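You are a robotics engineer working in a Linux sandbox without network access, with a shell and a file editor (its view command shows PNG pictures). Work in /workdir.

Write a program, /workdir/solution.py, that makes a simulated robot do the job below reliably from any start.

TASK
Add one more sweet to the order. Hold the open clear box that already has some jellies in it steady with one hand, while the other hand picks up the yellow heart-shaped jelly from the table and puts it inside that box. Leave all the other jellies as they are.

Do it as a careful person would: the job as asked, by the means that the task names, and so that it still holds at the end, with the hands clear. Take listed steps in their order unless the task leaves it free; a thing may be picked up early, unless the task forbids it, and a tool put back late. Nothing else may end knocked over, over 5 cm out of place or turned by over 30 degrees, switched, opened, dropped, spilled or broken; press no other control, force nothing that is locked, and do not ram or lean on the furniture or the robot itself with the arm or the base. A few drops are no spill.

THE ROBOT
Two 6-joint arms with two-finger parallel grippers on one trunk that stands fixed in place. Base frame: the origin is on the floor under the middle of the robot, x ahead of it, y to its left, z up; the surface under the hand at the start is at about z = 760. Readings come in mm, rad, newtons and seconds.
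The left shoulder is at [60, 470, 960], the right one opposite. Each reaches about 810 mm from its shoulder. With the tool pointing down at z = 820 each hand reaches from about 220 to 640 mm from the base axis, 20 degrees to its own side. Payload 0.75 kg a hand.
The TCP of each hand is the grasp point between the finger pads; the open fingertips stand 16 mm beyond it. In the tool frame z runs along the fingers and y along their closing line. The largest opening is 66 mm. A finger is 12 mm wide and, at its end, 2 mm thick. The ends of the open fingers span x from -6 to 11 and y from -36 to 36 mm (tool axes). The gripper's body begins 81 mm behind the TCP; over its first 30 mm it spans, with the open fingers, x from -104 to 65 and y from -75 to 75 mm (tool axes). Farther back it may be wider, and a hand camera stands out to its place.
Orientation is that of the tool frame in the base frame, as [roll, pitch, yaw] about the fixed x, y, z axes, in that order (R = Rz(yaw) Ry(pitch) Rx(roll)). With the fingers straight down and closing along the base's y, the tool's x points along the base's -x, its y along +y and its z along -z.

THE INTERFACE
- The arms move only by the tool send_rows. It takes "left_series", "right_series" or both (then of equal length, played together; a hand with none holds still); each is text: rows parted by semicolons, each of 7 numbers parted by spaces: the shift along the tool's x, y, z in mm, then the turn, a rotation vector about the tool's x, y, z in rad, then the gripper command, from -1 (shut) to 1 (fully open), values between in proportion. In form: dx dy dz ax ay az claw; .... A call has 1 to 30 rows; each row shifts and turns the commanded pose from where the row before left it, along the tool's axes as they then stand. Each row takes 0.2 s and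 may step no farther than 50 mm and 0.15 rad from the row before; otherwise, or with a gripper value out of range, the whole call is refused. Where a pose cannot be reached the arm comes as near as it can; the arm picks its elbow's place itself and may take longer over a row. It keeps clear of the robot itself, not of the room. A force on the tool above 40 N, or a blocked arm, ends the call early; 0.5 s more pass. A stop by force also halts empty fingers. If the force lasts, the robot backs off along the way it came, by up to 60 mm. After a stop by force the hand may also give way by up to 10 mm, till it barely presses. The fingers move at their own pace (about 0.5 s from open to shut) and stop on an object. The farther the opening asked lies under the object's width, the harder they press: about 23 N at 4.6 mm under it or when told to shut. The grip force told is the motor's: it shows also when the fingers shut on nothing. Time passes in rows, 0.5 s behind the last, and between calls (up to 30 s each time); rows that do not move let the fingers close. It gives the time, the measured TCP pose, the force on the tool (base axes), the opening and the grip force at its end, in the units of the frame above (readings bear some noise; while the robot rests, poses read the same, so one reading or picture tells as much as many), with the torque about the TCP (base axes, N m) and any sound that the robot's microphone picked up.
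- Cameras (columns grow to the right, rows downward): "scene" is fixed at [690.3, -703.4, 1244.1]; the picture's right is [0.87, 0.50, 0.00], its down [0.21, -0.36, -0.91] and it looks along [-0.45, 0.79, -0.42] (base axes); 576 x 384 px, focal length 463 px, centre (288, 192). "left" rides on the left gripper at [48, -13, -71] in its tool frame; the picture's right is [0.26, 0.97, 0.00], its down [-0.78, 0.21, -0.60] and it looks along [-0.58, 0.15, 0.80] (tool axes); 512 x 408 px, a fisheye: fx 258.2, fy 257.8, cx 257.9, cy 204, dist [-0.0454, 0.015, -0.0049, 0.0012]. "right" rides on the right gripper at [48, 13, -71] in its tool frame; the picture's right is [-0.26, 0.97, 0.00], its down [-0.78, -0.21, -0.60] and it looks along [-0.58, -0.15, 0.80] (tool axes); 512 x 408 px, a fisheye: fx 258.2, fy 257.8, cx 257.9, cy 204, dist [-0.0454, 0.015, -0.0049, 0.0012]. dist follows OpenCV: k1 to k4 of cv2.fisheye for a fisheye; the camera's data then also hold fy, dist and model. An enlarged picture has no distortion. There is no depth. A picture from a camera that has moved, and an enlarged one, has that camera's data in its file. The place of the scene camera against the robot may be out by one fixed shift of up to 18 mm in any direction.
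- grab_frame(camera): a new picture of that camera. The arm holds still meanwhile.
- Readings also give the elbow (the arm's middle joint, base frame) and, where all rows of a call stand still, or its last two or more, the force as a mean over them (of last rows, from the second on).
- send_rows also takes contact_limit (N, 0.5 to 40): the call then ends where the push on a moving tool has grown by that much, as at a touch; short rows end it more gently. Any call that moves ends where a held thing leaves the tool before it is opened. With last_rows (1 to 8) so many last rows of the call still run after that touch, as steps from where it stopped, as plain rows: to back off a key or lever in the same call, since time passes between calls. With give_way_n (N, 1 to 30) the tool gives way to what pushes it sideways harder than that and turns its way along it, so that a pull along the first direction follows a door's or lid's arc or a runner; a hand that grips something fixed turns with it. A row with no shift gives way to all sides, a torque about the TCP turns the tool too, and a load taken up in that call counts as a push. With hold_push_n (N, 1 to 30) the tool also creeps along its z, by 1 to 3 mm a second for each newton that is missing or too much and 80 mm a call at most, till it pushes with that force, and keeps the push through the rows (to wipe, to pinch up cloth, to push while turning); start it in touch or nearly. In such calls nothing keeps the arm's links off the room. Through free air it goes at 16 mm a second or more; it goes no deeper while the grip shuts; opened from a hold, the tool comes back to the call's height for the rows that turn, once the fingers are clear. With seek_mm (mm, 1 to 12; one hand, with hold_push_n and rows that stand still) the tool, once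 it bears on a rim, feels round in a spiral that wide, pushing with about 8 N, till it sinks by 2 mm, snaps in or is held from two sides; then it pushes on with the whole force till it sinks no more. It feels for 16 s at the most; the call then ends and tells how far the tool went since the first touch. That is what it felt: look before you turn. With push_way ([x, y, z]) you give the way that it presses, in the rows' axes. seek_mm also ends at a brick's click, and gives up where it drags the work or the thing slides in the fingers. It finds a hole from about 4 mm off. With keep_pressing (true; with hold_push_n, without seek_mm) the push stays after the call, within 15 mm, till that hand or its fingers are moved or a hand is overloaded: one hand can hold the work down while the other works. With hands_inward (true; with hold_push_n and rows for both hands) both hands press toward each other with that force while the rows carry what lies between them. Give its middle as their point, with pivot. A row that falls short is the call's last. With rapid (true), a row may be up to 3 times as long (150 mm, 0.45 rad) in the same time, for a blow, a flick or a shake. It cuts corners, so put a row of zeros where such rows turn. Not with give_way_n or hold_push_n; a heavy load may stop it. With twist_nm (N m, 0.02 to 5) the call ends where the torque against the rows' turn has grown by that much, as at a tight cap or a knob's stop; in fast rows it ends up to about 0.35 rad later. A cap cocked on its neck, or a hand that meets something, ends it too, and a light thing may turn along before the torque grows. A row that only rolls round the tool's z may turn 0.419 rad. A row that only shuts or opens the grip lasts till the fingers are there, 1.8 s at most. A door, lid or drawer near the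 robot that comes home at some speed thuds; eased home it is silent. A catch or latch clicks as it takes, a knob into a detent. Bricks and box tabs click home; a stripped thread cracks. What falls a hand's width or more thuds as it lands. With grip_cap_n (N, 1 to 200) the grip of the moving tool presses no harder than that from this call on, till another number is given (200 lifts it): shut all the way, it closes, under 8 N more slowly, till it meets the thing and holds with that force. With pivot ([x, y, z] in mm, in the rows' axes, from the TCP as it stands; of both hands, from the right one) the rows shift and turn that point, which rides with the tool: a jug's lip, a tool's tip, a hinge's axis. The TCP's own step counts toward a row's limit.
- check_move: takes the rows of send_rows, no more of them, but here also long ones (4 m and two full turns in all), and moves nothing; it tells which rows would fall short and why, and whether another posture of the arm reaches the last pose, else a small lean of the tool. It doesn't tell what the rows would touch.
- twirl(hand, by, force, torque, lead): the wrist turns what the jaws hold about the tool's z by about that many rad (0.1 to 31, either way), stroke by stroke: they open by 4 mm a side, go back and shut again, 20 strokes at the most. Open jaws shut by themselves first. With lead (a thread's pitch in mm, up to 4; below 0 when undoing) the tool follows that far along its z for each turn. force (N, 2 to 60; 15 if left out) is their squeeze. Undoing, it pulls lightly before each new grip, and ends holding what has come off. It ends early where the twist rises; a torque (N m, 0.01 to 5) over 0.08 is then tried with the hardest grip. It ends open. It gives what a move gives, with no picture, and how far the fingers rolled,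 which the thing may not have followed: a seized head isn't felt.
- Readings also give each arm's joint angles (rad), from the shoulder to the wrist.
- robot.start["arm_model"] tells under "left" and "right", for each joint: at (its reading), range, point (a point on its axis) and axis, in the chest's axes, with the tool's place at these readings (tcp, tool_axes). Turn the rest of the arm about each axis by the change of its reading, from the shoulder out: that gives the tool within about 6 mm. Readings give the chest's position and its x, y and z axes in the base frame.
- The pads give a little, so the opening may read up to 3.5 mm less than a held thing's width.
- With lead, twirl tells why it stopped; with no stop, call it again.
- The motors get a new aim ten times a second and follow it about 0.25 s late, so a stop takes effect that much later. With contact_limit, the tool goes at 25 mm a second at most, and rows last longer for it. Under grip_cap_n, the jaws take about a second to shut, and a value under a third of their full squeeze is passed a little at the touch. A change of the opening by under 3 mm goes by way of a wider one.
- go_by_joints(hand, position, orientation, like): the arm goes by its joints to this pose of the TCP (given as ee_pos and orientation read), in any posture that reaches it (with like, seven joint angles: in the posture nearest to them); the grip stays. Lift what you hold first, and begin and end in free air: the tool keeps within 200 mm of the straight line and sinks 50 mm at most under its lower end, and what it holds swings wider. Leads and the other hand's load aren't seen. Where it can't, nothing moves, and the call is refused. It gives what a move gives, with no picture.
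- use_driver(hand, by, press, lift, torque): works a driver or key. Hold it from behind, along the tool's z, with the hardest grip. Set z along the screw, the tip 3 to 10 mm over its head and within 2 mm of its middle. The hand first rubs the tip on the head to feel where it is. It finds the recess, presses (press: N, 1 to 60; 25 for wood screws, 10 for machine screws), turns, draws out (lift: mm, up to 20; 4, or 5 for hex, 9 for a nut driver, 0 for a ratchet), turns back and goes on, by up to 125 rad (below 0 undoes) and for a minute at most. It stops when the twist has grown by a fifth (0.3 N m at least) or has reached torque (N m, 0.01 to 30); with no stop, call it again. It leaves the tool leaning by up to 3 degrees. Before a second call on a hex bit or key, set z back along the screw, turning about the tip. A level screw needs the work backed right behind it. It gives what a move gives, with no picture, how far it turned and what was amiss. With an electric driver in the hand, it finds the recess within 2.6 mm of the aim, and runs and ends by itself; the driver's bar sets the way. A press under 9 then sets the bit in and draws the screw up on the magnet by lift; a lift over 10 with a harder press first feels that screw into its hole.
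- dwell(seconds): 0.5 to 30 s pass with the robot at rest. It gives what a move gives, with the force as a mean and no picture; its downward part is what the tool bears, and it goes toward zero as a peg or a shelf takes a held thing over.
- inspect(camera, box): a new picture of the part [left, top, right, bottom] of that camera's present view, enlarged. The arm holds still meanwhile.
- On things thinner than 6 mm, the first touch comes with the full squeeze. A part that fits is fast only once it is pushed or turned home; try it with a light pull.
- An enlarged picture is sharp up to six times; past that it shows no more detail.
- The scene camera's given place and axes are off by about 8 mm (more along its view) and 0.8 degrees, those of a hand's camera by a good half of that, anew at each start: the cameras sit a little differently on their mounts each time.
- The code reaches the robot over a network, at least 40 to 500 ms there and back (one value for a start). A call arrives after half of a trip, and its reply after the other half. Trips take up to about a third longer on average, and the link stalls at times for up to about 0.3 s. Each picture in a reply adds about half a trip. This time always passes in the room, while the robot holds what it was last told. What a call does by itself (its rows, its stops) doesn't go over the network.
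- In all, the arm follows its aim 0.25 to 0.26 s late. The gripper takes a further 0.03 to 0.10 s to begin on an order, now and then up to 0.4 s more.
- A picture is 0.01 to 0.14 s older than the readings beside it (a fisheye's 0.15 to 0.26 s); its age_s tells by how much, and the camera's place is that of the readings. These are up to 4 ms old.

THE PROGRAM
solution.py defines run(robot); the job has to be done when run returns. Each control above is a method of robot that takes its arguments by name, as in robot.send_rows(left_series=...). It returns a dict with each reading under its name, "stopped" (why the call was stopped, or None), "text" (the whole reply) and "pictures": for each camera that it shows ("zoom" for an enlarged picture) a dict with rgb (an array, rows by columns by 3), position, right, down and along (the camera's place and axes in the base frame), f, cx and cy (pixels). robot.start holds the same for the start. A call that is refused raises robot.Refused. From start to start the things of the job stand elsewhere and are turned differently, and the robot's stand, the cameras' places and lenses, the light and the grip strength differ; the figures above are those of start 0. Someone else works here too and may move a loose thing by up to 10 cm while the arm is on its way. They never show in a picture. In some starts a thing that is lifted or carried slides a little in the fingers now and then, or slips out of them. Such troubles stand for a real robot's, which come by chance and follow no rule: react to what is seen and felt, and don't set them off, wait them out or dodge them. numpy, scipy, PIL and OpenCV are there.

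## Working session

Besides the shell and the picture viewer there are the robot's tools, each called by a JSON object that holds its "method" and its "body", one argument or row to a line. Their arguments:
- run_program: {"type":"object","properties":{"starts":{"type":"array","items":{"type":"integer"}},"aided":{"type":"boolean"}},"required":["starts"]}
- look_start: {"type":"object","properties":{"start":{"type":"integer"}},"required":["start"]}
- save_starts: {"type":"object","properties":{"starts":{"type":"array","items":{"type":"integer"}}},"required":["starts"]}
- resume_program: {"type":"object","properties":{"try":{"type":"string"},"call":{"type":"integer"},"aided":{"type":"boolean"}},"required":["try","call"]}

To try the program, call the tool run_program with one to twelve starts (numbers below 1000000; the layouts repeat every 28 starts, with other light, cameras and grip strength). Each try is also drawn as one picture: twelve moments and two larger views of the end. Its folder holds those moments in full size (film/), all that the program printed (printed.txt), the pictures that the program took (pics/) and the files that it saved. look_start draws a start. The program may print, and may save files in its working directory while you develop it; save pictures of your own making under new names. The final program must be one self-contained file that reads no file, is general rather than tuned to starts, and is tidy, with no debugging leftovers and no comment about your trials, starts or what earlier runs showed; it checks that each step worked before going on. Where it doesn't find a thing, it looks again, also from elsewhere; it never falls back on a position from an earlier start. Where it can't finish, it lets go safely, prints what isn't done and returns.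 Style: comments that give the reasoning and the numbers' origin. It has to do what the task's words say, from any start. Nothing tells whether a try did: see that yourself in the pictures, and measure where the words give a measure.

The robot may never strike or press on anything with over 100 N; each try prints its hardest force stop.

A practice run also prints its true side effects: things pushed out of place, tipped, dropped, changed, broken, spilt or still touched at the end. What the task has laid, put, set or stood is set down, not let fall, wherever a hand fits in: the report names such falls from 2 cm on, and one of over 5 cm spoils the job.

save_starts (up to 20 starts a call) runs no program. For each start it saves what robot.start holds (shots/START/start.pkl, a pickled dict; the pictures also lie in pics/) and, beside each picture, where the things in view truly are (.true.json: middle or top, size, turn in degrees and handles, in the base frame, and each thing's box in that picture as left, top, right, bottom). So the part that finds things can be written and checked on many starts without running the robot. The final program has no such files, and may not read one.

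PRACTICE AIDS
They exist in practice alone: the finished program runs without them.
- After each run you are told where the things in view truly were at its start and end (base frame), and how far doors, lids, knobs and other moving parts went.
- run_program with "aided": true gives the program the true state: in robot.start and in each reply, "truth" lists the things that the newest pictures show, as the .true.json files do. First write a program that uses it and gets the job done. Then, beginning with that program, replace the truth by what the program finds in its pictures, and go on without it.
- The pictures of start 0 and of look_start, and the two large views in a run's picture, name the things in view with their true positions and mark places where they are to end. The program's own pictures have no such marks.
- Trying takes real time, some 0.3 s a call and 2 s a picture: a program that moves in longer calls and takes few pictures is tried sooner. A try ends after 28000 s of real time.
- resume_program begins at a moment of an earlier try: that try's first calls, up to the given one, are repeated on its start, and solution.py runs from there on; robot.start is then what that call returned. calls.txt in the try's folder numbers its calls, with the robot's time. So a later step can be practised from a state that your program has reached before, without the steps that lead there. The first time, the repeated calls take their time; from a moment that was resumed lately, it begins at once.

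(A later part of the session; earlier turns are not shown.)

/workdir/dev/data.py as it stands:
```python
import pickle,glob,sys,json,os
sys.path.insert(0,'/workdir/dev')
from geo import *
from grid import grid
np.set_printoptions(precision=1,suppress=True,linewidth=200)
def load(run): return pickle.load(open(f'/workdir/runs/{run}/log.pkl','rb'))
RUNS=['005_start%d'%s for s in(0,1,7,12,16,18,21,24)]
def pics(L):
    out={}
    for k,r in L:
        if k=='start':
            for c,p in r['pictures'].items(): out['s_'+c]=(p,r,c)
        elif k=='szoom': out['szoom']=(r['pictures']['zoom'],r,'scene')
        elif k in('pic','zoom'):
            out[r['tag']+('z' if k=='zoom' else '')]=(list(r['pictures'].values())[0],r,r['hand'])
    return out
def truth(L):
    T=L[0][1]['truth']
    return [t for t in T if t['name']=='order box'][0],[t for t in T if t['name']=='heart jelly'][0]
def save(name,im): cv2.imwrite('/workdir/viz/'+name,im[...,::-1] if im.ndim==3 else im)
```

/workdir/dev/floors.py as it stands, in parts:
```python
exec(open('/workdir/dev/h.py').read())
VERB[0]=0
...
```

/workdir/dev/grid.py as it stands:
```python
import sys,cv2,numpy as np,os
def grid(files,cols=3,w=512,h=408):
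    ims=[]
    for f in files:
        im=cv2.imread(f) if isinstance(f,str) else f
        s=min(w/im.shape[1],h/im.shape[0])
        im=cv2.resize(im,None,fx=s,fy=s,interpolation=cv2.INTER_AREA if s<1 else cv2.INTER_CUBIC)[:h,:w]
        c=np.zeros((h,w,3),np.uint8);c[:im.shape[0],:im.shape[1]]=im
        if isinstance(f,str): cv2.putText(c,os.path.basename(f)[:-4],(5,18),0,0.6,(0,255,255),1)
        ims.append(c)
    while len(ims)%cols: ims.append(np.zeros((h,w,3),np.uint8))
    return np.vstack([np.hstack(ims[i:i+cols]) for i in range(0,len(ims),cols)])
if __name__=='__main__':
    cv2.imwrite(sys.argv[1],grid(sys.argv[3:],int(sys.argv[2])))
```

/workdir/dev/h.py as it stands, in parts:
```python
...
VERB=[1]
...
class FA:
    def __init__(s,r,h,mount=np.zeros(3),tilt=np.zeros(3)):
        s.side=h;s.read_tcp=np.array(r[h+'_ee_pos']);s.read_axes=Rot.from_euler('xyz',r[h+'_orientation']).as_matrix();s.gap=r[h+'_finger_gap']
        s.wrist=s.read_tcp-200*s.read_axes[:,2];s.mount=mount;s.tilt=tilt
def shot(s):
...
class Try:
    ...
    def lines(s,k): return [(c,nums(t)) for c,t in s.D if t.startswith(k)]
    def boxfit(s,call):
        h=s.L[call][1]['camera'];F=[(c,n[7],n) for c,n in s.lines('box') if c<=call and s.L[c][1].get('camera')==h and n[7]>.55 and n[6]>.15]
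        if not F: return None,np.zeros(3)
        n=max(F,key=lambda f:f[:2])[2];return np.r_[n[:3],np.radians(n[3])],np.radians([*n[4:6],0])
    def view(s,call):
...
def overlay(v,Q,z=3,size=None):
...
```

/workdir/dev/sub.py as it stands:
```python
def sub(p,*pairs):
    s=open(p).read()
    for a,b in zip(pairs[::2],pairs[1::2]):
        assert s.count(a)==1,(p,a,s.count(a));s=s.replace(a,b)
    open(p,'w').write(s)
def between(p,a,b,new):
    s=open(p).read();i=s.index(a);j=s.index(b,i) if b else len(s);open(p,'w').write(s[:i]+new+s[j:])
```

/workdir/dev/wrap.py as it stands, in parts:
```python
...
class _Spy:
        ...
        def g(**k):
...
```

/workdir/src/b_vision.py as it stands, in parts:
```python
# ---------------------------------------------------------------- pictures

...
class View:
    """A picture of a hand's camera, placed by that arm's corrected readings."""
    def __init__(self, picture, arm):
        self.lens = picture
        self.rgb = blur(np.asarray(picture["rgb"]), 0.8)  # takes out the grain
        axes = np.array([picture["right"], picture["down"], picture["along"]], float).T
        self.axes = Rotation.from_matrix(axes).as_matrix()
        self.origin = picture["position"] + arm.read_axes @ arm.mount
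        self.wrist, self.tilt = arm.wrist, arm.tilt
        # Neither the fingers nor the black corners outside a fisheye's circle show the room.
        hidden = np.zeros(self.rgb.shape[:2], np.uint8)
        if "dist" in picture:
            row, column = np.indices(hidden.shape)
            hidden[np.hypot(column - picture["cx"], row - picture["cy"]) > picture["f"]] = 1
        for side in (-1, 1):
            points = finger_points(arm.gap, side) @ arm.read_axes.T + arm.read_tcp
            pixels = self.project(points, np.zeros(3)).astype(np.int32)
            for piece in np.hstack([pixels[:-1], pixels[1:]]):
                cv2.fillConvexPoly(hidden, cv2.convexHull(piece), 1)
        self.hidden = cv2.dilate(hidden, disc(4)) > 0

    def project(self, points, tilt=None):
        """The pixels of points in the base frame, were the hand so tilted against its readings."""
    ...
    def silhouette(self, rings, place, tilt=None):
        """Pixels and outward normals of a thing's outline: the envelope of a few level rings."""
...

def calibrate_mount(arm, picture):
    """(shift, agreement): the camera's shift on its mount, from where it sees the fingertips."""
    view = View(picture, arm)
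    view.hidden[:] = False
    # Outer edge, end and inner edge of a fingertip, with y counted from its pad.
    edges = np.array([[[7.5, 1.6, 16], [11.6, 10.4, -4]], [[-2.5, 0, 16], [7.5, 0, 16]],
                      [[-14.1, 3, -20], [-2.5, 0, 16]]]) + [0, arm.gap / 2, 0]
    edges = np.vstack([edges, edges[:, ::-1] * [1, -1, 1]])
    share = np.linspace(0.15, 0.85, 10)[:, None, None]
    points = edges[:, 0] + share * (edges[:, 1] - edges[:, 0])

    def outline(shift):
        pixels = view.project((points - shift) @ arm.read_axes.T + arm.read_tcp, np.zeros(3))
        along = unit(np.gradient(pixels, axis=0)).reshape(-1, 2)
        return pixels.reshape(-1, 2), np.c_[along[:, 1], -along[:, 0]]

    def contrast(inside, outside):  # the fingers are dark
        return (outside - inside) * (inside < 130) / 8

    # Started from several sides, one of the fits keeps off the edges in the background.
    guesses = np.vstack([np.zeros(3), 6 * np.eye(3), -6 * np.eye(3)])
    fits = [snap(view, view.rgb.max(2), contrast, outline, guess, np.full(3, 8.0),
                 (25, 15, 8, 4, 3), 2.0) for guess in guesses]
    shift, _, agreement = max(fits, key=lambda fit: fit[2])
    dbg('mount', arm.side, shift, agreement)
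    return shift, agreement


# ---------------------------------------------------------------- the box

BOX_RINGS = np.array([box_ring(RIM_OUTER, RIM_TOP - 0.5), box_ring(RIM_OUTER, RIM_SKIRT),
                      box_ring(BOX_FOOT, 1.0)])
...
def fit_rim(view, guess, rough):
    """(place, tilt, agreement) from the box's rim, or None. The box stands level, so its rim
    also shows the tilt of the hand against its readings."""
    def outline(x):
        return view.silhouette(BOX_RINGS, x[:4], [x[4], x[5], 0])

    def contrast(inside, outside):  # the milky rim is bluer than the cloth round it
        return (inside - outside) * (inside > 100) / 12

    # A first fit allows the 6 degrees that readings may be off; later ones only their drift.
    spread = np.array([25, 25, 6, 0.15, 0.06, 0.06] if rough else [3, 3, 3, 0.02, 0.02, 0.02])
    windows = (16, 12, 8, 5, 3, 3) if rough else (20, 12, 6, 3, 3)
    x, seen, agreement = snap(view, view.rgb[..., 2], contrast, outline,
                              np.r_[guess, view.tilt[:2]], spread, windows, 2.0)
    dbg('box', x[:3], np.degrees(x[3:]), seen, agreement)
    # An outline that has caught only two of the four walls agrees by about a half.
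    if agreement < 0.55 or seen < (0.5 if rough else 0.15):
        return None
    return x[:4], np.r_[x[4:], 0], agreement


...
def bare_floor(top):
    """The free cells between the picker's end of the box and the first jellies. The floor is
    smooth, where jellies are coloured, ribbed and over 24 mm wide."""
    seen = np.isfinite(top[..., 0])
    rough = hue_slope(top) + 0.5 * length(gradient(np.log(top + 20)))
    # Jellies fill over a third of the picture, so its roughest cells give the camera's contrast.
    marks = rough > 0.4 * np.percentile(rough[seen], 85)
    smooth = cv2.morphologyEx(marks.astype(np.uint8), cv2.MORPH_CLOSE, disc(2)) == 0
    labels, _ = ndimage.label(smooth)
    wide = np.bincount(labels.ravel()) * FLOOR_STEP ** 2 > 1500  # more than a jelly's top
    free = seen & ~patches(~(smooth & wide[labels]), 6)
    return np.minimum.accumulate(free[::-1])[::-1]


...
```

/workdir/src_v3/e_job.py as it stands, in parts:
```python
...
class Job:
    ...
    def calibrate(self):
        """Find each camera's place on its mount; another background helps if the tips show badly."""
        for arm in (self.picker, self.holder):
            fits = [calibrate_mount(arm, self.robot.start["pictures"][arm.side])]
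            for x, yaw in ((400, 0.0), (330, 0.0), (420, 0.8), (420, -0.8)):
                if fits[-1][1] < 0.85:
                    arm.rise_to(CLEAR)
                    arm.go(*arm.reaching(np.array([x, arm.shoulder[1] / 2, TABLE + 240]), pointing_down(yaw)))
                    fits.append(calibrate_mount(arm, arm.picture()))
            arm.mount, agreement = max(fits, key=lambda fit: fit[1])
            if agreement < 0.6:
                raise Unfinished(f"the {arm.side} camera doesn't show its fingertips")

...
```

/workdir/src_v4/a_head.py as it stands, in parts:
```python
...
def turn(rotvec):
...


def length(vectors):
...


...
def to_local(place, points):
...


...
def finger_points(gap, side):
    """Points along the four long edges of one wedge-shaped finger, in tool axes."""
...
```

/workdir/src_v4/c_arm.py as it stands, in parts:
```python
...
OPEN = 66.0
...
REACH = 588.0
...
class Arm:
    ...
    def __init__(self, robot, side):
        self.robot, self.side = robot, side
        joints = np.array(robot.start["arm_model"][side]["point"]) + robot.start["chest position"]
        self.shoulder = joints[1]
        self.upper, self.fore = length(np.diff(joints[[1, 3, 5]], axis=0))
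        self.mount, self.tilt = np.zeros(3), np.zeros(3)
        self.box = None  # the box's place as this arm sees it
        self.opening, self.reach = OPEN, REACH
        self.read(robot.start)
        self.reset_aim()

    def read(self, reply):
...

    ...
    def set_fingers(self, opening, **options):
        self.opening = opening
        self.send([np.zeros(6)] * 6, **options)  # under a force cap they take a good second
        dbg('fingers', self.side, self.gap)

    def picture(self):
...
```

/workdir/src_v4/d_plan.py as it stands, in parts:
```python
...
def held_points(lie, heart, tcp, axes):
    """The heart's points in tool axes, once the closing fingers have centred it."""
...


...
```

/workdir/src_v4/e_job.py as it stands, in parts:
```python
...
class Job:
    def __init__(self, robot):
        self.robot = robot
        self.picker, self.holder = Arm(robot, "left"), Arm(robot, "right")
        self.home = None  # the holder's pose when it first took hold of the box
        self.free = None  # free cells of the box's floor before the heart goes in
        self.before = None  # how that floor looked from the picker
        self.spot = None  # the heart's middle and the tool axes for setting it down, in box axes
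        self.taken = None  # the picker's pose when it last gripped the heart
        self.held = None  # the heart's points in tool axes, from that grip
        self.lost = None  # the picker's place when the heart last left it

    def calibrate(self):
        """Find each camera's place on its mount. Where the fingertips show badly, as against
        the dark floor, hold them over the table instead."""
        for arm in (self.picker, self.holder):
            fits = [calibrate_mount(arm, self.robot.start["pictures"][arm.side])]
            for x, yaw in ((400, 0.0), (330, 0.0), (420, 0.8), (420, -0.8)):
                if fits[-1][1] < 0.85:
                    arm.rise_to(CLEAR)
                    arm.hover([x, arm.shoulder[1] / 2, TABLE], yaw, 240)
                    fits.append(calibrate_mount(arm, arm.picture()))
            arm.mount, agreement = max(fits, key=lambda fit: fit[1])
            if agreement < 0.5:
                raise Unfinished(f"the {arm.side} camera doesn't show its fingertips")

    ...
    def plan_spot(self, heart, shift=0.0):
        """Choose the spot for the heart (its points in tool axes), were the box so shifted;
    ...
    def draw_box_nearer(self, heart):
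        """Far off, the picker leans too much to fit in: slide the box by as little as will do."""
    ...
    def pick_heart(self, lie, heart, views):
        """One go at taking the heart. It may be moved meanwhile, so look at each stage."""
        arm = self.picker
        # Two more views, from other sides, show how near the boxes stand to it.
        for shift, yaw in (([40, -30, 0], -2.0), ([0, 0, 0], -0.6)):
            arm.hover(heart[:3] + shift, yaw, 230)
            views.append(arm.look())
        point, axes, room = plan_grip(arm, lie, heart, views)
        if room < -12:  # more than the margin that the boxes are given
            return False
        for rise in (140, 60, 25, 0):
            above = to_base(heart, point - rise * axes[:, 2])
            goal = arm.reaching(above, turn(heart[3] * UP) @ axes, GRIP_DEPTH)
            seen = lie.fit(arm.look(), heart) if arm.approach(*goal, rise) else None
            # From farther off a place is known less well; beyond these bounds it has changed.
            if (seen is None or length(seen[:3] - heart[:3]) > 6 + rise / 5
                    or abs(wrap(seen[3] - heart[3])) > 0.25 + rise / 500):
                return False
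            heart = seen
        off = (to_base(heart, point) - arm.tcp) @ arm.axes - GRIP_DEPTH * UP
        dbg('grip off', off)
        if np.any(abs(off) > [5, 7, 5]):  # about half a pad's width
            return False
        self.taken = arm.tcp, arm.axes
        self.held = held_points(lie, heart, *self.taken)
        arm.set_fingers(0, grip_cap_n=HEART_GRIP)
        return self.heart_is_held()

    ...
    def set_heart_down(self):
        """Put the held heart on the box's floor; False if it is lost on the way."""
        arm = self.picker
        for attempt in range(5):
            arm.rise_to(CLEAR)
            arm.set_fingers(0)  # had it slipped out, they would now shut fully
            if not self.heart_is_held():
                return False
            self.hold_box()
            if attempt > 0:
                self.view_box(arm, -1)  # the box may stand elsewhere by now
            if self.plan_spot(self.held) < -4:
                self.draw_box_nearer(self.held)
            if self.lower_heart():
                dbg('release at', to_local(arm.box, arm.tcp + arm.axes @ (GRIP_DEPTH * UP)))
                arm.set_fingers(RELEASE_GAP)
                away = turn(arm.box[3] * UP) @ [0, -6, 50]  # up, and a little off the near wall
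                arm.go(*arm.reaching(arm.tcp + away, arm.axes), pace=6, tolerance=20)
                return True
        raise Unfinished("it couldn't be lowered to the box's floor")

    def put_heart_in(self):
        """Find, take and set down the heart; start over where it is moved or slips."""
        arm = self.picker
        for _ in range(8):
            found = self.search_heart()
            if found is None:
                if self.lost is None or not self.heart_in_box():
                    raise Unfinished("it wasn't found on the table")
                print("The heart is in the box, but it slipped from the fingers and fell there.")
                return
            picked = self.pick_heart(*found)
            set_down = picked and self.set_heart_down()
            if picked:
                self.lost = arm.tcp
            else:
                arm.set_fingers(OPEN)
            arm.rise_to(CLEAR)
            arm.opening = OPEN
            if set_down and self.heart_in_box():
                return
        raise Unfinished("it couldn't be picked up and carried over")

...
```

View /workdir/viz/a.png

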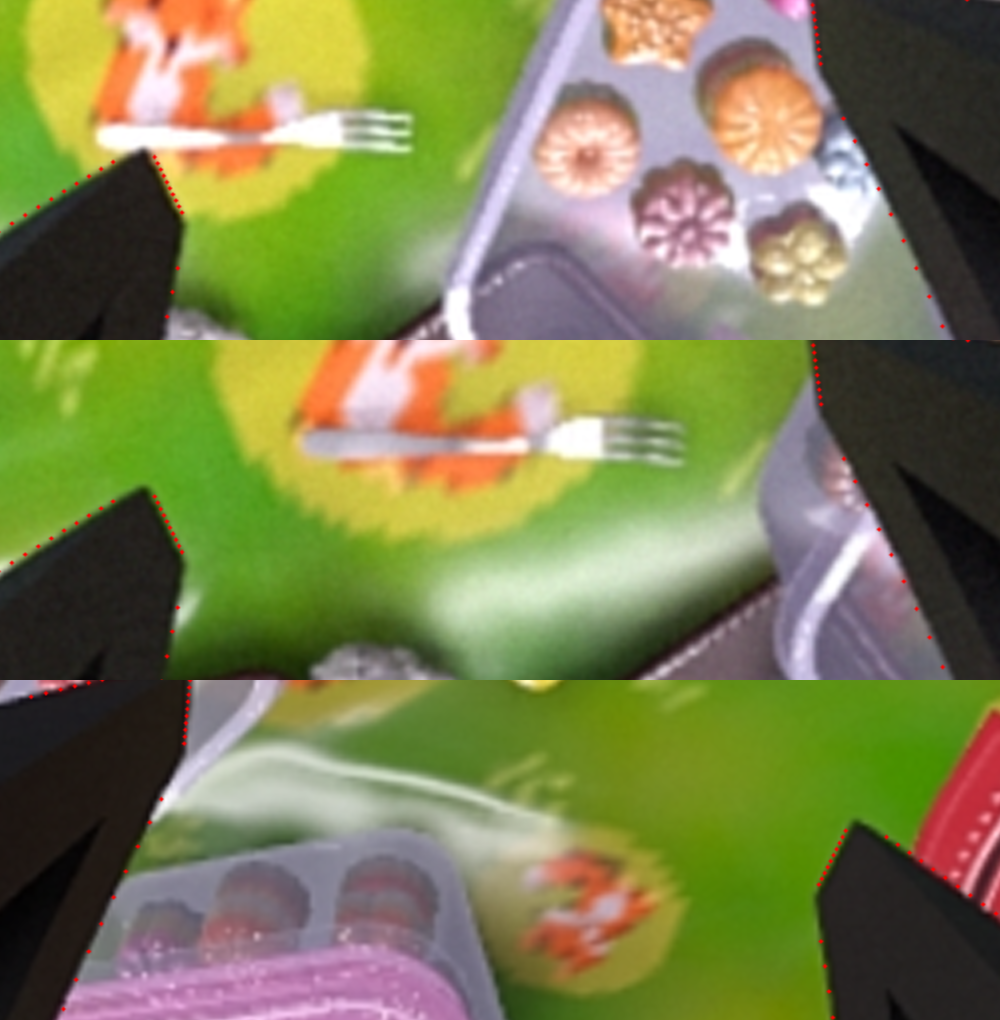

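```bash
cd /workdir && python - <<'EOF'
exec(open('dev/sub.py').read())
sub('src/b_vision.py','''    # Jellies fill over a third of the picture, so its roughest cells give the camera's contrast.
    marks = rough > 0.4 * np.percentile(rough[seen], 85)
''','''    # Jellies fill a third of the picture, so its roughest cells tell the camera's contrast.
    # Faint edges count only beside strong ones, as the cloth's print shows through the floor.
    rough /= np.percentile(rough[seen], 85)
    marks = (rough > 0.35) & (ndimage.maximum_filter(rough, 7) > 0.75)
''')
EOF
cat > dev/t_mount2.py <<'EOF'
exec(open('/workdir/dev/h.py').read())
VERB[0]=0
import inspect
from multiprocessing import Pool
src=open('src/b_vision.py').read();src=src[src.index('def calibrate_mount'):src.index('# ---------------------------------------------------------------- the box')]
exec(src.replace('calibrate_mount','cm2').replace('np.full(3, 8.0)','np.full(3, 15.0)').replace('3), 2.0)','3), 4.0)'))
cv2.setNumThreads(1)
def job(a):
    n,h=a
    st=pickle.load(open(n,'rb'))
    if isinstance(st,list): st=st[0][2]
    arm=FA(st,h);p=st['pictures'][h]
    return n.split('/')[1],h,calibrate_mount(arm,p),cm2(arm,p)
F=glob.glob('shots/*/start.pkl')+glob.glob('runs/02[56]*/log.pkl')
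with Pool(8) as P: R=P.map(job,[(f,h) for f in F for h in('left','right')])
print(len(R),np.percentile([r[2][1] for r in R],[0,2,5,10,50])*100,np.percentile([r[3][1] for r in R],[0,2,5,10,50])*100)
d=[length(r[2][0]-r[3][0]) for r in R];print(np.percentile(d,[50,90,99,100]))
for r,x in zip(R,d):
    if x>.8 or r[2][1]<.8 or r[3][1]<.9: print(r[0],r[1],r[2][0],round(r[2][1],2),r[3][0],round(r[3][1],2))
EOF
OMP_NUM_THREADS=1 python dev/t_mount2.py
```

```text
224 [66.7 82.4 88.3 91.7 98.3] [ 88.3  95.   96.7  98.3 100. ]
[0.  0.1 0.2 0.4]
5 right [-1.1 -6.  -2.8] 0.78 [-1.1 -6.  -2.9] 0.97
9 left [ 2.6 -0.6 -1.1] 0.88 [ 2.7 -0.6 -1.5] 0.88
105 right [-4.6  5.5  7.6] 0.67 [-4.9  5.5  7.3] 1.0
026_start40411 right [-3.5  1.6 -0.4] 0.67 [-3.6  1.6 -0.6] 1.0
```

```bash
cd /workdir && python - <<'EOF'
exec(open('dev/sub.py').read())
sub('src/b_vision.py','np.full(3, 8.0),\n                 (25, 15, 8, 4, 3), 2.0)','np.full(3, 15.0),\n                 (25, 15, 8, 4, 3), 4.0)')
sub('src/e_job.py','if agreement < 0.5:','if agreement < 0.6:')
EOF
cat > dev/margins.py <<'EOF'
exec(open('/workdir/dev/h.py').read())
from collections import defaultdict
M=defaultdict(list)
for d in sorted(sum([glob.glob(f'/workdir/runs/{r}_start*') for r in sys.argv[1:]],[])):
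    n=os.path.basename(d);T=Try(n);n=n[9:]
    free={c for c,_ in T.lines('free')};B=defaultdict(list)
    for c,x in T.lines('box'): B[c].append((x[7],x[6]))
    k=defaultdict(int)
    for c in B:
        key=('rough' if len(B[c])>1 else 'track')+T.L[c][1]['camera'];k[key]+=1
        a=sorted(B[c])[::-1];M[key+str(k[key])].append((a[0][0],n))
        M[key+str(k[key])+' seen'].append((a[0][1],n))
    for i,(c,x) in enumerate(T.lines('heart')): M['heart%d'%i].append((x[5],n));M['heart seen'].append((x[4],n))
    for c,x in T.lines('grip off'):
        for j in range(3): M['-off%d'%j].append((-abs(x[j]),n))
    G=[x for c,x in T.lines('grip ') if len(x)==4]
    if G: g=max(G,key=lambda g:min(g[2],20)+min(g[2],0)-g[3]+np.radians(g[1]));M['grip room'].append((g[2],n))
for k in sorted(M): print(k,len(M[k]),' '.join('%.2f(%s)'%x for x in sorted(M[k])[:4]))
EOF
python dev/margins.py 025 026
```

```text
-off0 24 -3.10(17003) -2.40(777001) -2.00(5077) -1.90(207)
-off1 24 -2.60(123457) -2.30(202) -2.10(88888) -2.00(1001)
-off2 24 -3.20(205) -1.80(9130) -1.60(217) -1.50(40411)
grip room 24 0.00(2314) 1.59(204) 5.94(205) 5.96(5077)
heart seen 120 1.00(1001) 1.00(1001) 1.00(1001) 1.00(1001)
heart0 24 0.87(202) 0.96(217) 0.96(999983) 0.97(1001)
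heart1 24 0.89(17003) 0.90(205) 0.90(217) 0.90(88888)
heart2 24 0.87(208) 0.90(999983) 0.92(17003) 0.94(209)
heart3 24 0.89(999983) 0.90(17003) 0.91(88888) 0.92(209)
heart4 24 0.78(207) 0.83(17003) 0.86(1001) 0.86(217)
roughleft1 24 0.76(205) 0.77(204) 0.78(20) 0.78(777001)
roughleft1 seen 24 0.72(203) 0.76(314159) 0.77(17003) 0.77(20)
roughleft2 24 0.78(200) 0.78(204) 0.78(207) 0.78(777001)
roughleft2 seen 24 0.51(202) 0.78(203) 0.78(217) 0.79(999983)
roughleft3 2 0.82(217) 0.84(1001)
roughleft3 seen 2 0.81(217) 0.90(1001)
roughright1 24 0.78(204) 0.80(777001) 0.83(201) 0.84(2314)
roughright1 seen 24 0.33(40411) 0.72(9130) 0.73(202) 0.73(208)
roughright2 24 0.94(203) 0.95(204) 0.95(209) 0.96(1001)
roughright2 seen 24 0.71(777001) 0.73(202) 0.74(217) 0.74(40411)
roughright3 1 0.99(40411)
roughright3 seen 1 0.73(40411)
trackleft1 24 0.55(20) 0.71(205) 0.76(1001) 0.76(200)
trackleft1 seen 24 0.27(203) 0.29(999983) 0.31(17003) 0.32(20)
trackleft2 24 0.79(205) 0.82(999983) 0.83(1001) 0.85(203)
trackleft2 seen 24 0.22(203) 0.23(999983) 0.26(17003) 0.27(20)
trackleft3 24 0.84(17003) 0.92(1001) 0.92(217) 0.93(203)
trackleft3 seen 24 0.12(203) 0.14(20) 0.15(17003) 0.15(204)
trackright1 24 0.90(209) 0.91(88888) 0.92(9130) 0.93(500026)
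trackright1 seen 24 0.36(2314) 0.36(777001) 0.36(999983) 0.37(1001)
trackright2 24 0.91(206) 0.92(201) 0.94(17003) 0.94(314159)
trackright2 seen 24 0.24(202) 0.25(40411) 0.25(999983) 0.26(500026)
trackright3 24 0.92(88888) 0.96(204) 1.00(1001) 1.00(123457)
trackright3 seen 24 0.21(88888) 0.22(202) 0.22(204) 0.22(206)
trackright4 24 0.89(1001) 0.89(204) 0.89(999983) 0.93(203)
trackright4 seen 24 0.21(202) 0.21(2314) 0.21(40411) 0.22(123457)
```

```bash
cd /workdir && cat > dev/t_track.py <<'EOF'
exec(open('/workdir/dev/h.py').read())
ims=[]
for n in sys.argv[1:]:
    T=Try(n);c0=T.lines('grip off')[0][0]
    cs=[c for c,x in T.lines('box') if c>c0][:2]
    for c,t in T.D:
        if c0<c<c0+18 and not t.startswith('fing'): print(n,c,t[:100])
    for c in cs:
        x=[x for k,x in T.lines('box') if k==c][0];v=T.view(c);Q,_=v.silhouette(BOX_RINGS,np.r_[x[:3],np.radians(x[3])],np.radians([*x[4:6],0]))
        ims.append(overlay(v,Q,1.4))
save('a.png',tile(ims,2,716,571))
EOF
python dev/t_track.py 025_20 025_205
```

```text
025_20 37 go left [351.  171.5 920. ] [-1.   2.2 -2.1] reach 446.5 31.5
025_20 39 plan [24. 76. 17.] [-8.  0. 86.] 3.83 [-22.9 -19.2   2.4] [15.2 19.2 21.5]
025_20 41 go left [378.1  14.1 931.4] [-1.4 -0.5  0. ] reach 587.6 31.5
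025_20 42 box [435.2 -45.2 765.8] [55.   2.7  0.8] 0.32 0.55
025_20 43 go left [382.7  13.1 894.6] [-0.4 -2.9  3.1] reach 585.3 31.5
025_20 44 box [432.5 -43.9 766.3] [55.2  1.5 -1. ] 0.27 1.0
025_20 45 go left [380.8  15.5 860.1] [-0.   3.  -9.1] reach 571.2 31.5
025_20 46 go left [380.8  15.5 860.1] [-1.1  2.  -2.5] reach 572.7 31.5
025_20 47 box [432.4 -44.1 766. ] [55.4  1.4 -1. ] 0.14 1.0
025_20 48 go left [381.8  16.7 825.1] [ 1.9 -2.5  6.3] reach 568.6 31.5
025_20 49 go left [381.8  16.7 825.1] [ 0.5 -0.2  2.2] reach 568.0 31.5
025_20 50 go left [382.7  17.8 795.2] [ 1.  -1.2  3.3] reach 565.8 31.5
025_20 50 release at [23.6 74.5 20.3]
025_20 52 go left [389.   13.6 848.5] [ -1.6   3.  -12.7] reach 575.9 46.5
025_205 37 go left [410.5 171.1 920. ] [ 0.3  0.3 -5.8] reach 487.6 31.7
025_205 39 plan [28.  76.  20.8] [-8.  0. 86.] 6.05 [-13.6 -19.1   6.2] [24.9 19.1 25.3]
025_205 41 go left [385.8  31.5 934.4] [-1.  -1.1  4.1] reach 579.7 31.7
025_205 42 box [436.3 -30.5 766.7] [54.8  3.7 -4.3] 0.34 0.71
025_205 43 go left [386.3  31.2 899.3] [0.5 0.4 2.3] reach 569.2 31.7
025_205 44 box [437.3 -30.8 766. ] [55.4  3.6 -4.3] 0.27 0.79
025_205 45 go left [387.7  31.8 863.6] [ 1.5 -0.3  0.4] reach 566.0 31.7
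025_205 46 box [437.7 -31.2 765.9] [55.4  3.8 -4.1] 0.15 1.0
025_205 47 go left [389.1  32.6 828.5] [-0.7  0.5 -0.4] reach 558.4 31.7
025_205 48 go left [389.9  33.7 798.6] [-0.   0.  -1.1] reach 555.7 31.7
025_205 48 release at [28.  76.  19.6]
025_205 50 go left [394.6  30.8 845.6] [-2.4  2.  -8. ] reach 564.8 45.8
025_205 51 go left [392.1  32.8 920. ] [ 1.6 -1.1  2.1] reach 582.7 45.8
025_205 52 go left [ 411.6   12.7 1059. ] [ 0.3 -0.5  0.4] reach 586.5 65.7
```

View /workdir/viz/a.png

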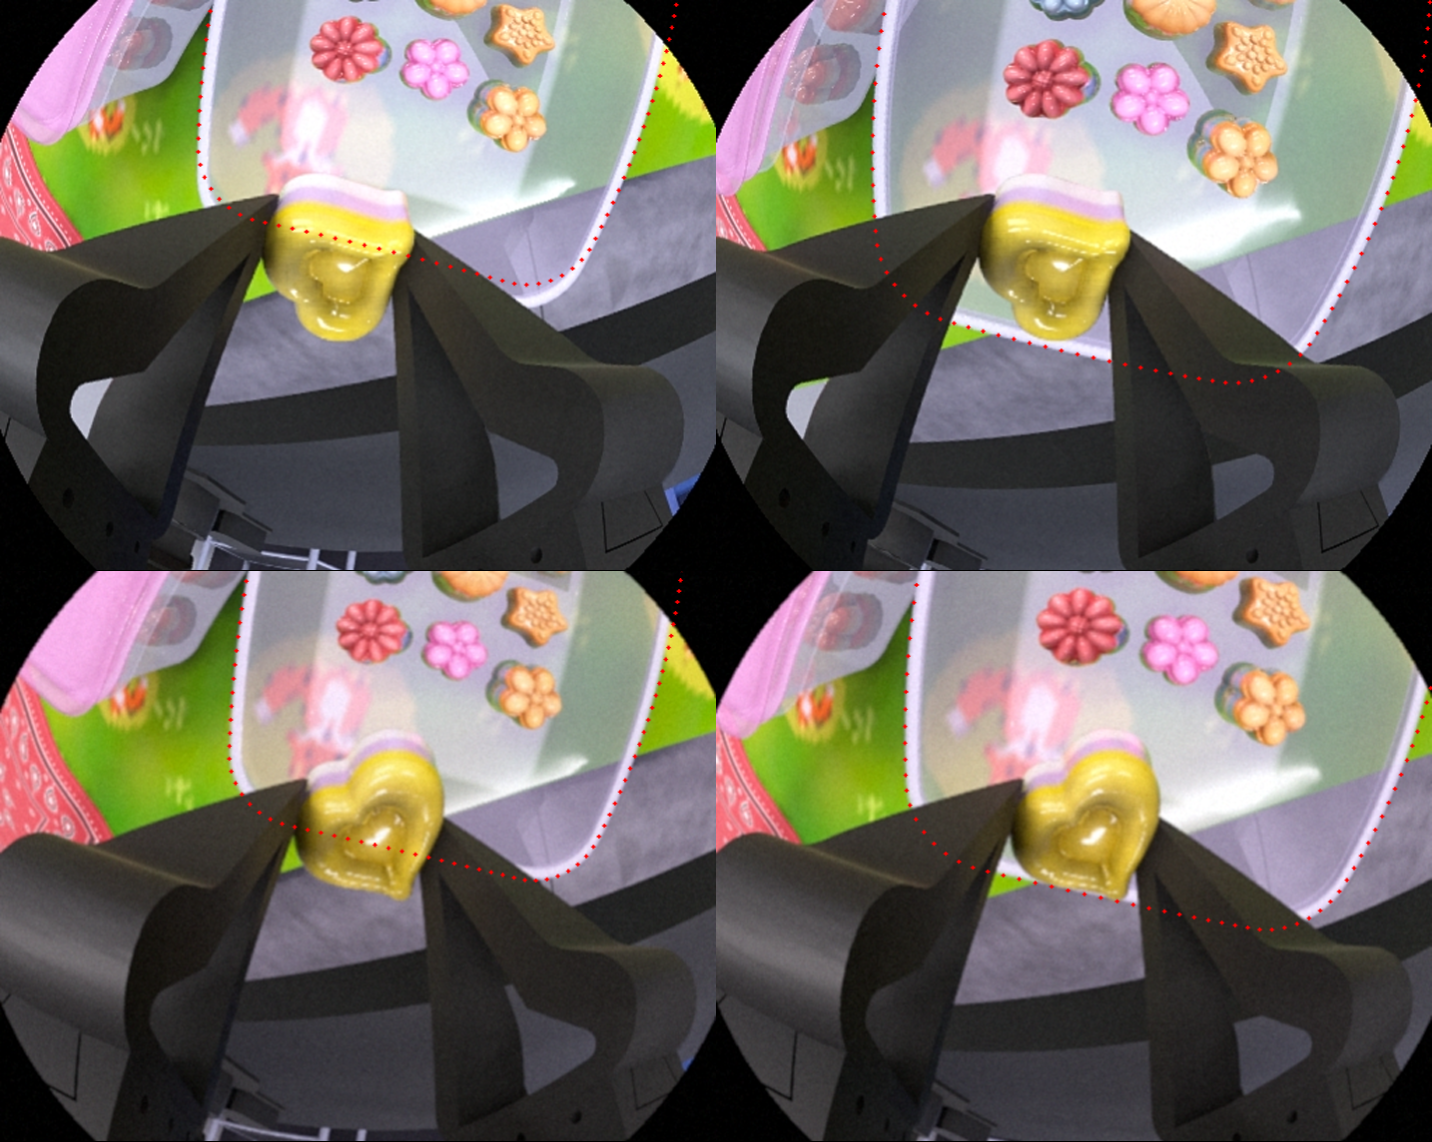

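```bash
cd /workdir && python - <<'EOF'
exec(open('dev/sub.py').read())
sub('src/b_vision.py','''        # Neither the fingers nor the black corners outside a fisheye's circle show the room.
''','''        # The room doesn't show outside a fisheye's circle, nor behind the fingers and their load.
''','''        for side in (-1, 1):
            points = finger_points(arm.gap, side) @ arm.read_axes.T + arm.read_tcp
            pixels = self.project(points, np.zeros(3)).astype(np.int32)
            for piece in np.hstack([pixels[:-1], pixels[1:]]):
                cv2.fillConvexPoly(hidden, cv2.convexHull(piece), 1)
''','''        pieces = [] if arm.load is None else [arm.load]
        for side in (-1, 1):
            sections = finger_points(arm.gap, side)
            pieces.extend(np.hstack([sections[:-1], sections[1:]]))
        for piece in pieces:
            pixels = self.project(piece @ arm.read_axes.T + arm.read_tcp, np.zeros(3))
            cv2.fillConvexPoly(hidden, cv2.convexHull(pixels.astype(np.int32)), 1)
''')
sub('src/c_arm.py','''        self.opening, self.reach = OPEN, REACH
''','''        self.load = None  # points of the heart in tool axes, from a grip until the fingers open
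        self.opening, self.reach = OPEN, REACH
''','''        self.opening = opening
''','''        self.opening = opening
        if opening > 0:
            self.load = None
''')
sub('src/e_job.py','''        self.held = None  # the heart's points in tool axes, from that grip
''','','self.held = held_points','arm.load = held_points','self.plan_spot(self.held)','self.plan_spot(arm.load)','self.draw_box_nearer(self.held)','self.draw_box_nearer(arm.load)',
'''            arm.opening = OPEN
''','''            arm.opening, arm.load = OPEN, None  # the fingers open on their way
''')
sub('dev/h.py','s.mount=mount;s.tilt=tilt','s.mount=mount;s.tilt=tilt;s.load=None')
EOF
cat > dev/t_track2.py <<'EOF'
exec(open('/workdir/dev/h.py').read())
LAST=[]
def dbg(*a): LAST.append(a)
rng=np.random.default_rng(0)
from multiprocessing import Pool
cv2.setNumThreads(1)
def job(d):
    n=os.path.basename(d);T=Try(n);c0=T.lines('grip off')[0][0]
    x=[x for c,x in T.lines('heart') if c==c0][0];T.view(c0);a=T.arm;ax=turn(a.tilt)@a.read_axes
    load=held_points(FlatHeart,np.r_[x[:3],np.radians(x[3])],a.wrist+200*ax[:,2],ax)
    cs=[c for c,x in T.lines('box') if c>c0][:3];o=[]
    for L in (None,load):
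      res=[]
      for trial in range(12):
        box,tilt=T.boxfit(c0);row=[]
        if trial: tilt=tilt+np.r_[rng.normal(0,.012,2),0]
        for c in cs:
            v=T.view(c);T.arm.load=L;T.arm.tilt=tilt;v=View(v.lens,T.arm);f=fit_rim(v,box,False)
            if f: box,tilt=f[:2]
            a=T.arm;ax=turn(tilt)@a.read_axes
            row.append([*LAST[-1][-2:],*to_local(box,a.wrist+212*ax[:,2])])
        res.append(row)
      o.append(res)
    return n[9:],np.array(o)
with Pool(8) as P: R=P.map(job,sorted(glob.glob('runs/02[56]*')))
for n,o in R:
    print('%7s'%n,*['| seen %s ag %s bad %d off %.1f'%((100*r[0,:,0]).astype(int),(100*r[0,:,1]).astype(int),(r[:,:2,1].min(1)<.55).sum(),length(r[:,2,2:]-r[0,2,2:]).max()) for r in o],'d',o[1,0,2,2:]-o[0,0,2,2:])
EOF
OMP_NUM_THREADS=1 python dev/t_track2.py
```

```text
     20 | seen [32 26 13] ag [ 57 100 100] bad 0 off 0.8 | seen [26 26 13] ag [100 100  94] bad 0 off 0.3 d [ 0.  -0.5  0. ]
    200 | seen [40 33 20] ag [ 74 100 100] bad 0 off 0.4 | seen [35 33 20] ag [ 84 100 100] bad 0 off 0.6 d [-0.1 -0.   0.1]
    201 | seen [38 30 19] ag [ 83 100  91] bad 0 off 0.4 | seen [33 30 19] ag [ 92 100  91] bad 0 off 0.5 d [-0. -0.  0.]
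    202 | seen [44 34 23] ag [ 78 100 100] bad 0 off 0.5 | seen [39 34 23] ag [ 85 100  96] bad 0 off 0.4 d [-0.   0.2 -0. ]
    203 | seen [27 21 12] ag [76 85 93] bad 0 off 0.5 | seen [20 18 11] ag [100  95  85] bad 0 off 0.5 d [ 0.1 -0.2 -0. ]
    204 | seen [37 28 15] ag [ 78 100 100] bad 0 off 0.4 | seen [31 28 15] ag [ 92 100 100] bad 0 off 0.4 d [-0.  -0.1  0. ]
    205 | seen [33 26 15] ag [ 71  78 100] bad 0 off 0.5 | seen [27 27 15] ag [ 94  79 100] bad 0 off 0.4 d [ 0.1  0.  -0. ]
    206 | seen [40 31 19] ag [ 82 100 100] bad 0 off 0.4 | seen [35 31 19] ag [ 93 100 100] bad 0 off 0.4 d [ 0. -0.  0.]
    207 | seen [41 33 22] ag [ 76 100 100] bad 0 off 0.4 | seen [35 33 22] ag [ 88 100 100] bad 0 off 0.6 d [-0. -0. -0.]
    208 | seen [41 32 23] ag [ 90 100 100] bad 0 off 0.3 | seen [35 32 23] ag [ 93  97 100] bad 0 off 0.4 d [-0. -0.  0.]
    209 | seen [37 29 15] ag [ 78  91 100] bad 0 off 0.4 | seen [31 26 15] ag [100  93 100] bad 0 off 0.6 d [ 0.1  0.2 -0.1]
    217 | seen [48 39 29] ag [80 89 97] bad 0 off 0.5 | seen [46 39 29] ag [79 89 94] bad 0 off 0.5 d [-0.1  0.1 -0. ]
   1001 | seen [50 42 32] ag [77 83 92] bad 0 off 0.4 | seen [45 42 32] ag [76 86 95] bad 0 off 0.5 d [-0.  0. -0.]
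 123457 | seen [42 33 24] ag [ 83 100 100] bad 0 off 0.4 | seen [37 33 24] ag [ 91  97 100] bad 0 off 0.4 d [ 0. -0.  0.]
  17003 | seen [32 26 15] ag [82 90 84] bad 0 off 0.5 | seen [26 22 15] ag [100 100  84] bad 0 off 0.5 d [ 0. -0.  0.]
   2314 | seen [33 27 16] ag [ 83  91 100] bad 0 off 0.4 | seen [28 23 16] ag [100 100 100] bad 0 off 0.5 d [-0.   0.1 -0. ]
 314159 | seen [41 32 20] ag [ 82 100 100] bad 0 off 0.5 | seen [36 32 20] ag [ 91 100  96] bad 0 off 0.3 d [ 0.1 -0.1 -0.1]
  40411 | seen [37 29 19] ag [ 84 100 100] bad 0 off 0.5 | seen [30 25 19] ag [100 100  91] bad 0 off 0.3 d [-0.1  0.   0. ]
 500026 | seen [42 31 24] ag [ 77 100 100] bad 0 off 0.5 | seen [36 31 24] ag [ 88 100 100] bad 0 off 0.3 d [-0.   0.1 -0. ]
   5077 | seen [35 28 16] ag [ 75  88 100] bad 0 off 0.7 | seen [29 28 16] ag [ 91  88 100] bad 0 off 0.4 d [ 0.1 -0.  -0. ]
 777001 | seen [37 31 16] ag [ 82 100  95] bad 0 off 0.5 | seen [32 31 16] ag [ 97 100  95] bad 0 off 0.3 d [ 0.1  0.  -0. ]
  88888 | seen [44 36 24] ag [ 78  97 100] bad 0 off 0.5 | seen [38 36 24] ag [ 87 100  96] bad 0 off 0.3 d [-0. -0.  0.]
   9130 | seen [44 33 25] ag [ 78  95 100] bad 0 off 0.4 | seen [37 33 25] ag [ 91  95 100] bad 0 off 0.3 d [-0. -0.  0.]
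 999983 | seen [29 22 14] ag [ 83  82 100] bad 0 off 0.5 | seen [23 18 14] ag [100 100 100] bad 0 off 0.4 d [-0.1 -0.1  0. ]
```

```bash
cd /workdir && python - <<'EOF'
exec(open('dev/sub.py').read())
sub('src/b_vision.py','else 0.15)','else 0.12)')
EOF
cat > dev/gaps.py <<'EOF'
exec(open('/workdir/dev/h.py').read())
for d in sorted(sum([glob.glob(f'/workdir/runs/{r}_start*') for r in sys.argv[1:]],[])):
    n=os.path.basename(d);T=Try(n)
    g=[(i,l[2]['left_finger_gap']) for i,l in enumerate(T.L) if 'left_ee_pos' in l[2] and l[2]['left_finger_gap']<44]
    v=np.array([x for i,x in g])
    if len(v) and np.ptp(v)>.7: print(n,' '.join('%d:%.1f'%x for x in g))
EOF
python dev/gaps.py 011 013 018 025 026
```

```text
011_start11 35:31.7 36:31.4 37:31.4 38:31.4 40:31.4 42:31.4 44:31.4 46:27.8 47:27.8
011_start12 40:31.7 41:31.7 42:31.7 44:31.7 46:31.7 47:31.7 48:31.7 50:31.7 51:31.7 53:29.0 54:29.0
011_start14 35:31.6 36:28.7 37:28.7 38:28.7 39:28.7 41:28.7 43:28.7 45:28.7 47:28.7 48:28.7
011_start15 36:32.2 37:29.4 38:29.4 40:29.4 42:29.4 44:29.4 46:29.3 47:29.2
011_start6 35:31.6 36:31.6 37:31.6 38:31.6 39:31.6 41:31.6 43:31.6 45:31.6 47:28.4 48:28.4
011_start8 36:32.0 37:29.8 38:29.4 40:29.4 42:29.4 44:29.4 46:29.4 47:29.4
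013_start28 37:31.6 38:29.4 39:29.4 40:29.4 41:29.4 43:29.4 45:29.4 47:29.4 48:29.4 49:29.4
018_start33 36:31.4 37:28.6 38:28.6 39:28.6 40:28.6 42:28.6 44:28.6 46:28.6 47:28.6 48:28.6 49:28.6 50:28.6 51:28.6 52:28.6 54:28.6 56:28.6 58:28.6 59:28.6 60:28.6 61:28.6
018_start36 36:32.0 37:30.1 38:30.1 39:30.1 41:30.1 43:30.1 45:30.1 46:30.1 47:30.1 48:30.1
018_start38 35:32.0 36:29.2 37:29.2 38:29.2 39:29.2 41:29.2 43:29.2 45:29.2 46:29.2 47:29.2 48:29.2
025_start200 36:31.9 37:29.5 38:29.5 39:29.5 40:29.5 41:29.5 43:29.5 45:29.5 47:29.5 48:29.5
025_start202 36:32.0 37:31.6 38:31.6 39:31.6 40:31.6 41:28.9 42:28.9 44:28.9 46:28.9 48:28.9 49:28.9
025_start208 38:31.7 39:31.7 40:31.7 41:31.7 42:31.7 44:31.7 46:31.7 48:31.7 49:31.7 50:28.1 51:28.1
025_start217 42:31.5 43:31.5 44:31.5 45:31.5 46:31.5 47:31.5 48:31.5 50:31.5 52:31.5 54:31.5 55:28.6
026_start1001 42:31.8 43:29.7 44:29.7 45:29.7 46:29.7 47:29.7 49:29.7 51:29.7 53:29.7 54:29.7
026_start17003 36:31.9 37:27.5 38:27.5 39:27.5 40:27.5 41:27.5 43:27.5 45:27.5 47:27.5 48:27.5
026_start2314 37:31.2 38:28.1 39:28.1 40:28.1 41:28.1 42:28.1 44:28.1 46:28.1 48:28.1 49:28.1
026_start314159 37:31.9 38:29.2 39:29.2 40:29.2 41:29.2 42:29.2 43:29.2 45:29.2 47:29.2 49:29.2 50:29.2
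026_start500026 36:31.8 37:29.4 38:29.4 39:29.4 40:29.4 41:29.4 42:29.4 44:29.4 46:29.4 48:29.4 49:29.4
026_start777001 36:31.6 37:31.6 38:31.6 39:31.6 40:31.6 41:27.7 43:27.7 45:27.7 47:27.7 48:27.7
```

```bash
cd /workdir && cat > dev/t_held.py <<'EOF'
exec(open('/workdir/dev/h.py').read())
ims=[]
for n in sys.argv[1:]:
    T=Try(n);c0=T.lines('grip off')[0][0]
    x=[x for c,x in T.lines('heart') if c==c0][0];T.view(c0);a=T.arm;ax=turn(a.tilt)@a.read_axes
    load=held_points(FlatHeart,np.r_[x[:3],np.radians(x[3])],a.wrist+200*ax[:,2],ax)
    c=[c for c,x in T.lines('box') if c>c0][2]
    v=T.view(c);Q=v.project(load@T.arm.read_axes.T+T.arm.read_tcp,np.zeros(3))
    im=overlay(v,Q,2,340);cv2.putText(im,'%s %.1f'%(n[4:],T.arm.gap),(5,25),0,.7,(0,0,255),2);ims.append(im)
save('a.png',tile(ims,4,340,340))
EOF
python dev/t_held.py 025_200 025_202 026_1001 026_17003 026_2314 026_314159 026_500026 026_777001 025_217 026_40411 026_9130 025_208
```

```text
Traceback (most recent call last):
  File "/workdir/dev/t_held.py", line 4, in <module>
    T=Try(n);c0=T.lines('grip off')[0][0]
  File "<string>", line 21, in __init__
TypeError: 'numpy.ndarray' object is not callable
```

View /workdir/viz/a.png

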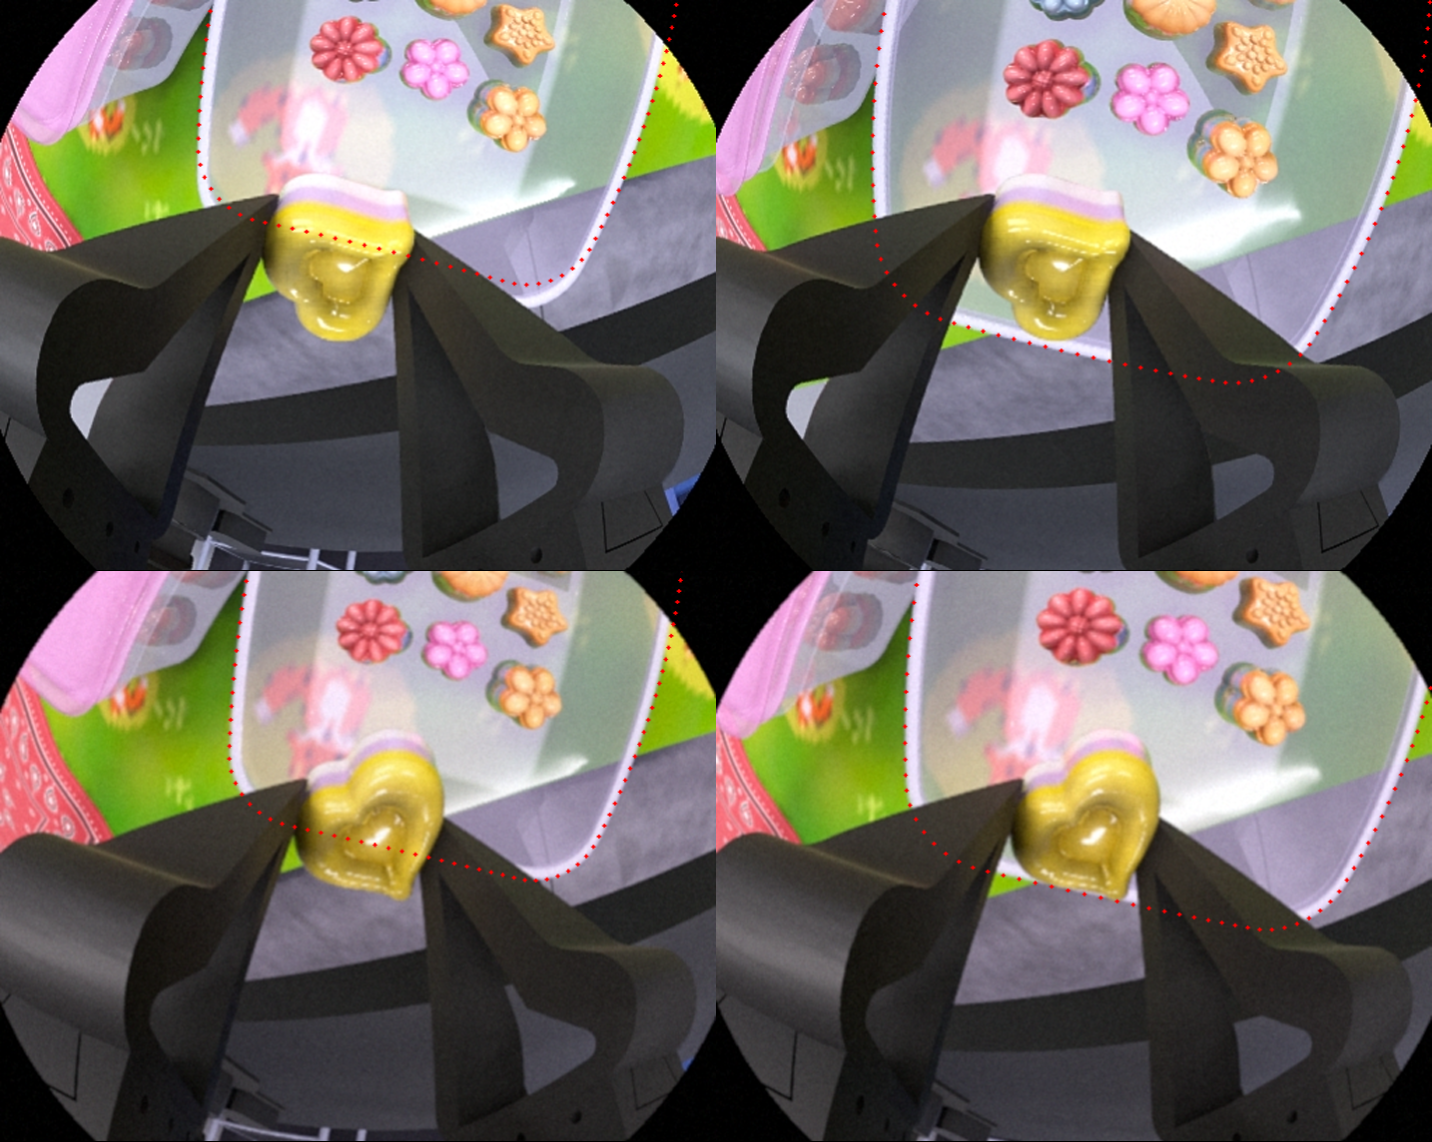

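```bash
cd /workdir && sed -i 's/load=held/ld=held/;s/project(load@/project(ld@/' dev/t_held.py && python dev/t_held.py 025_200 025_202 026_1001 026_17003 026_2314 026_314159 026_500026 026_777001 025_217 026_40411 026_9130 025_208 && echo ok
```

```text
ok
```

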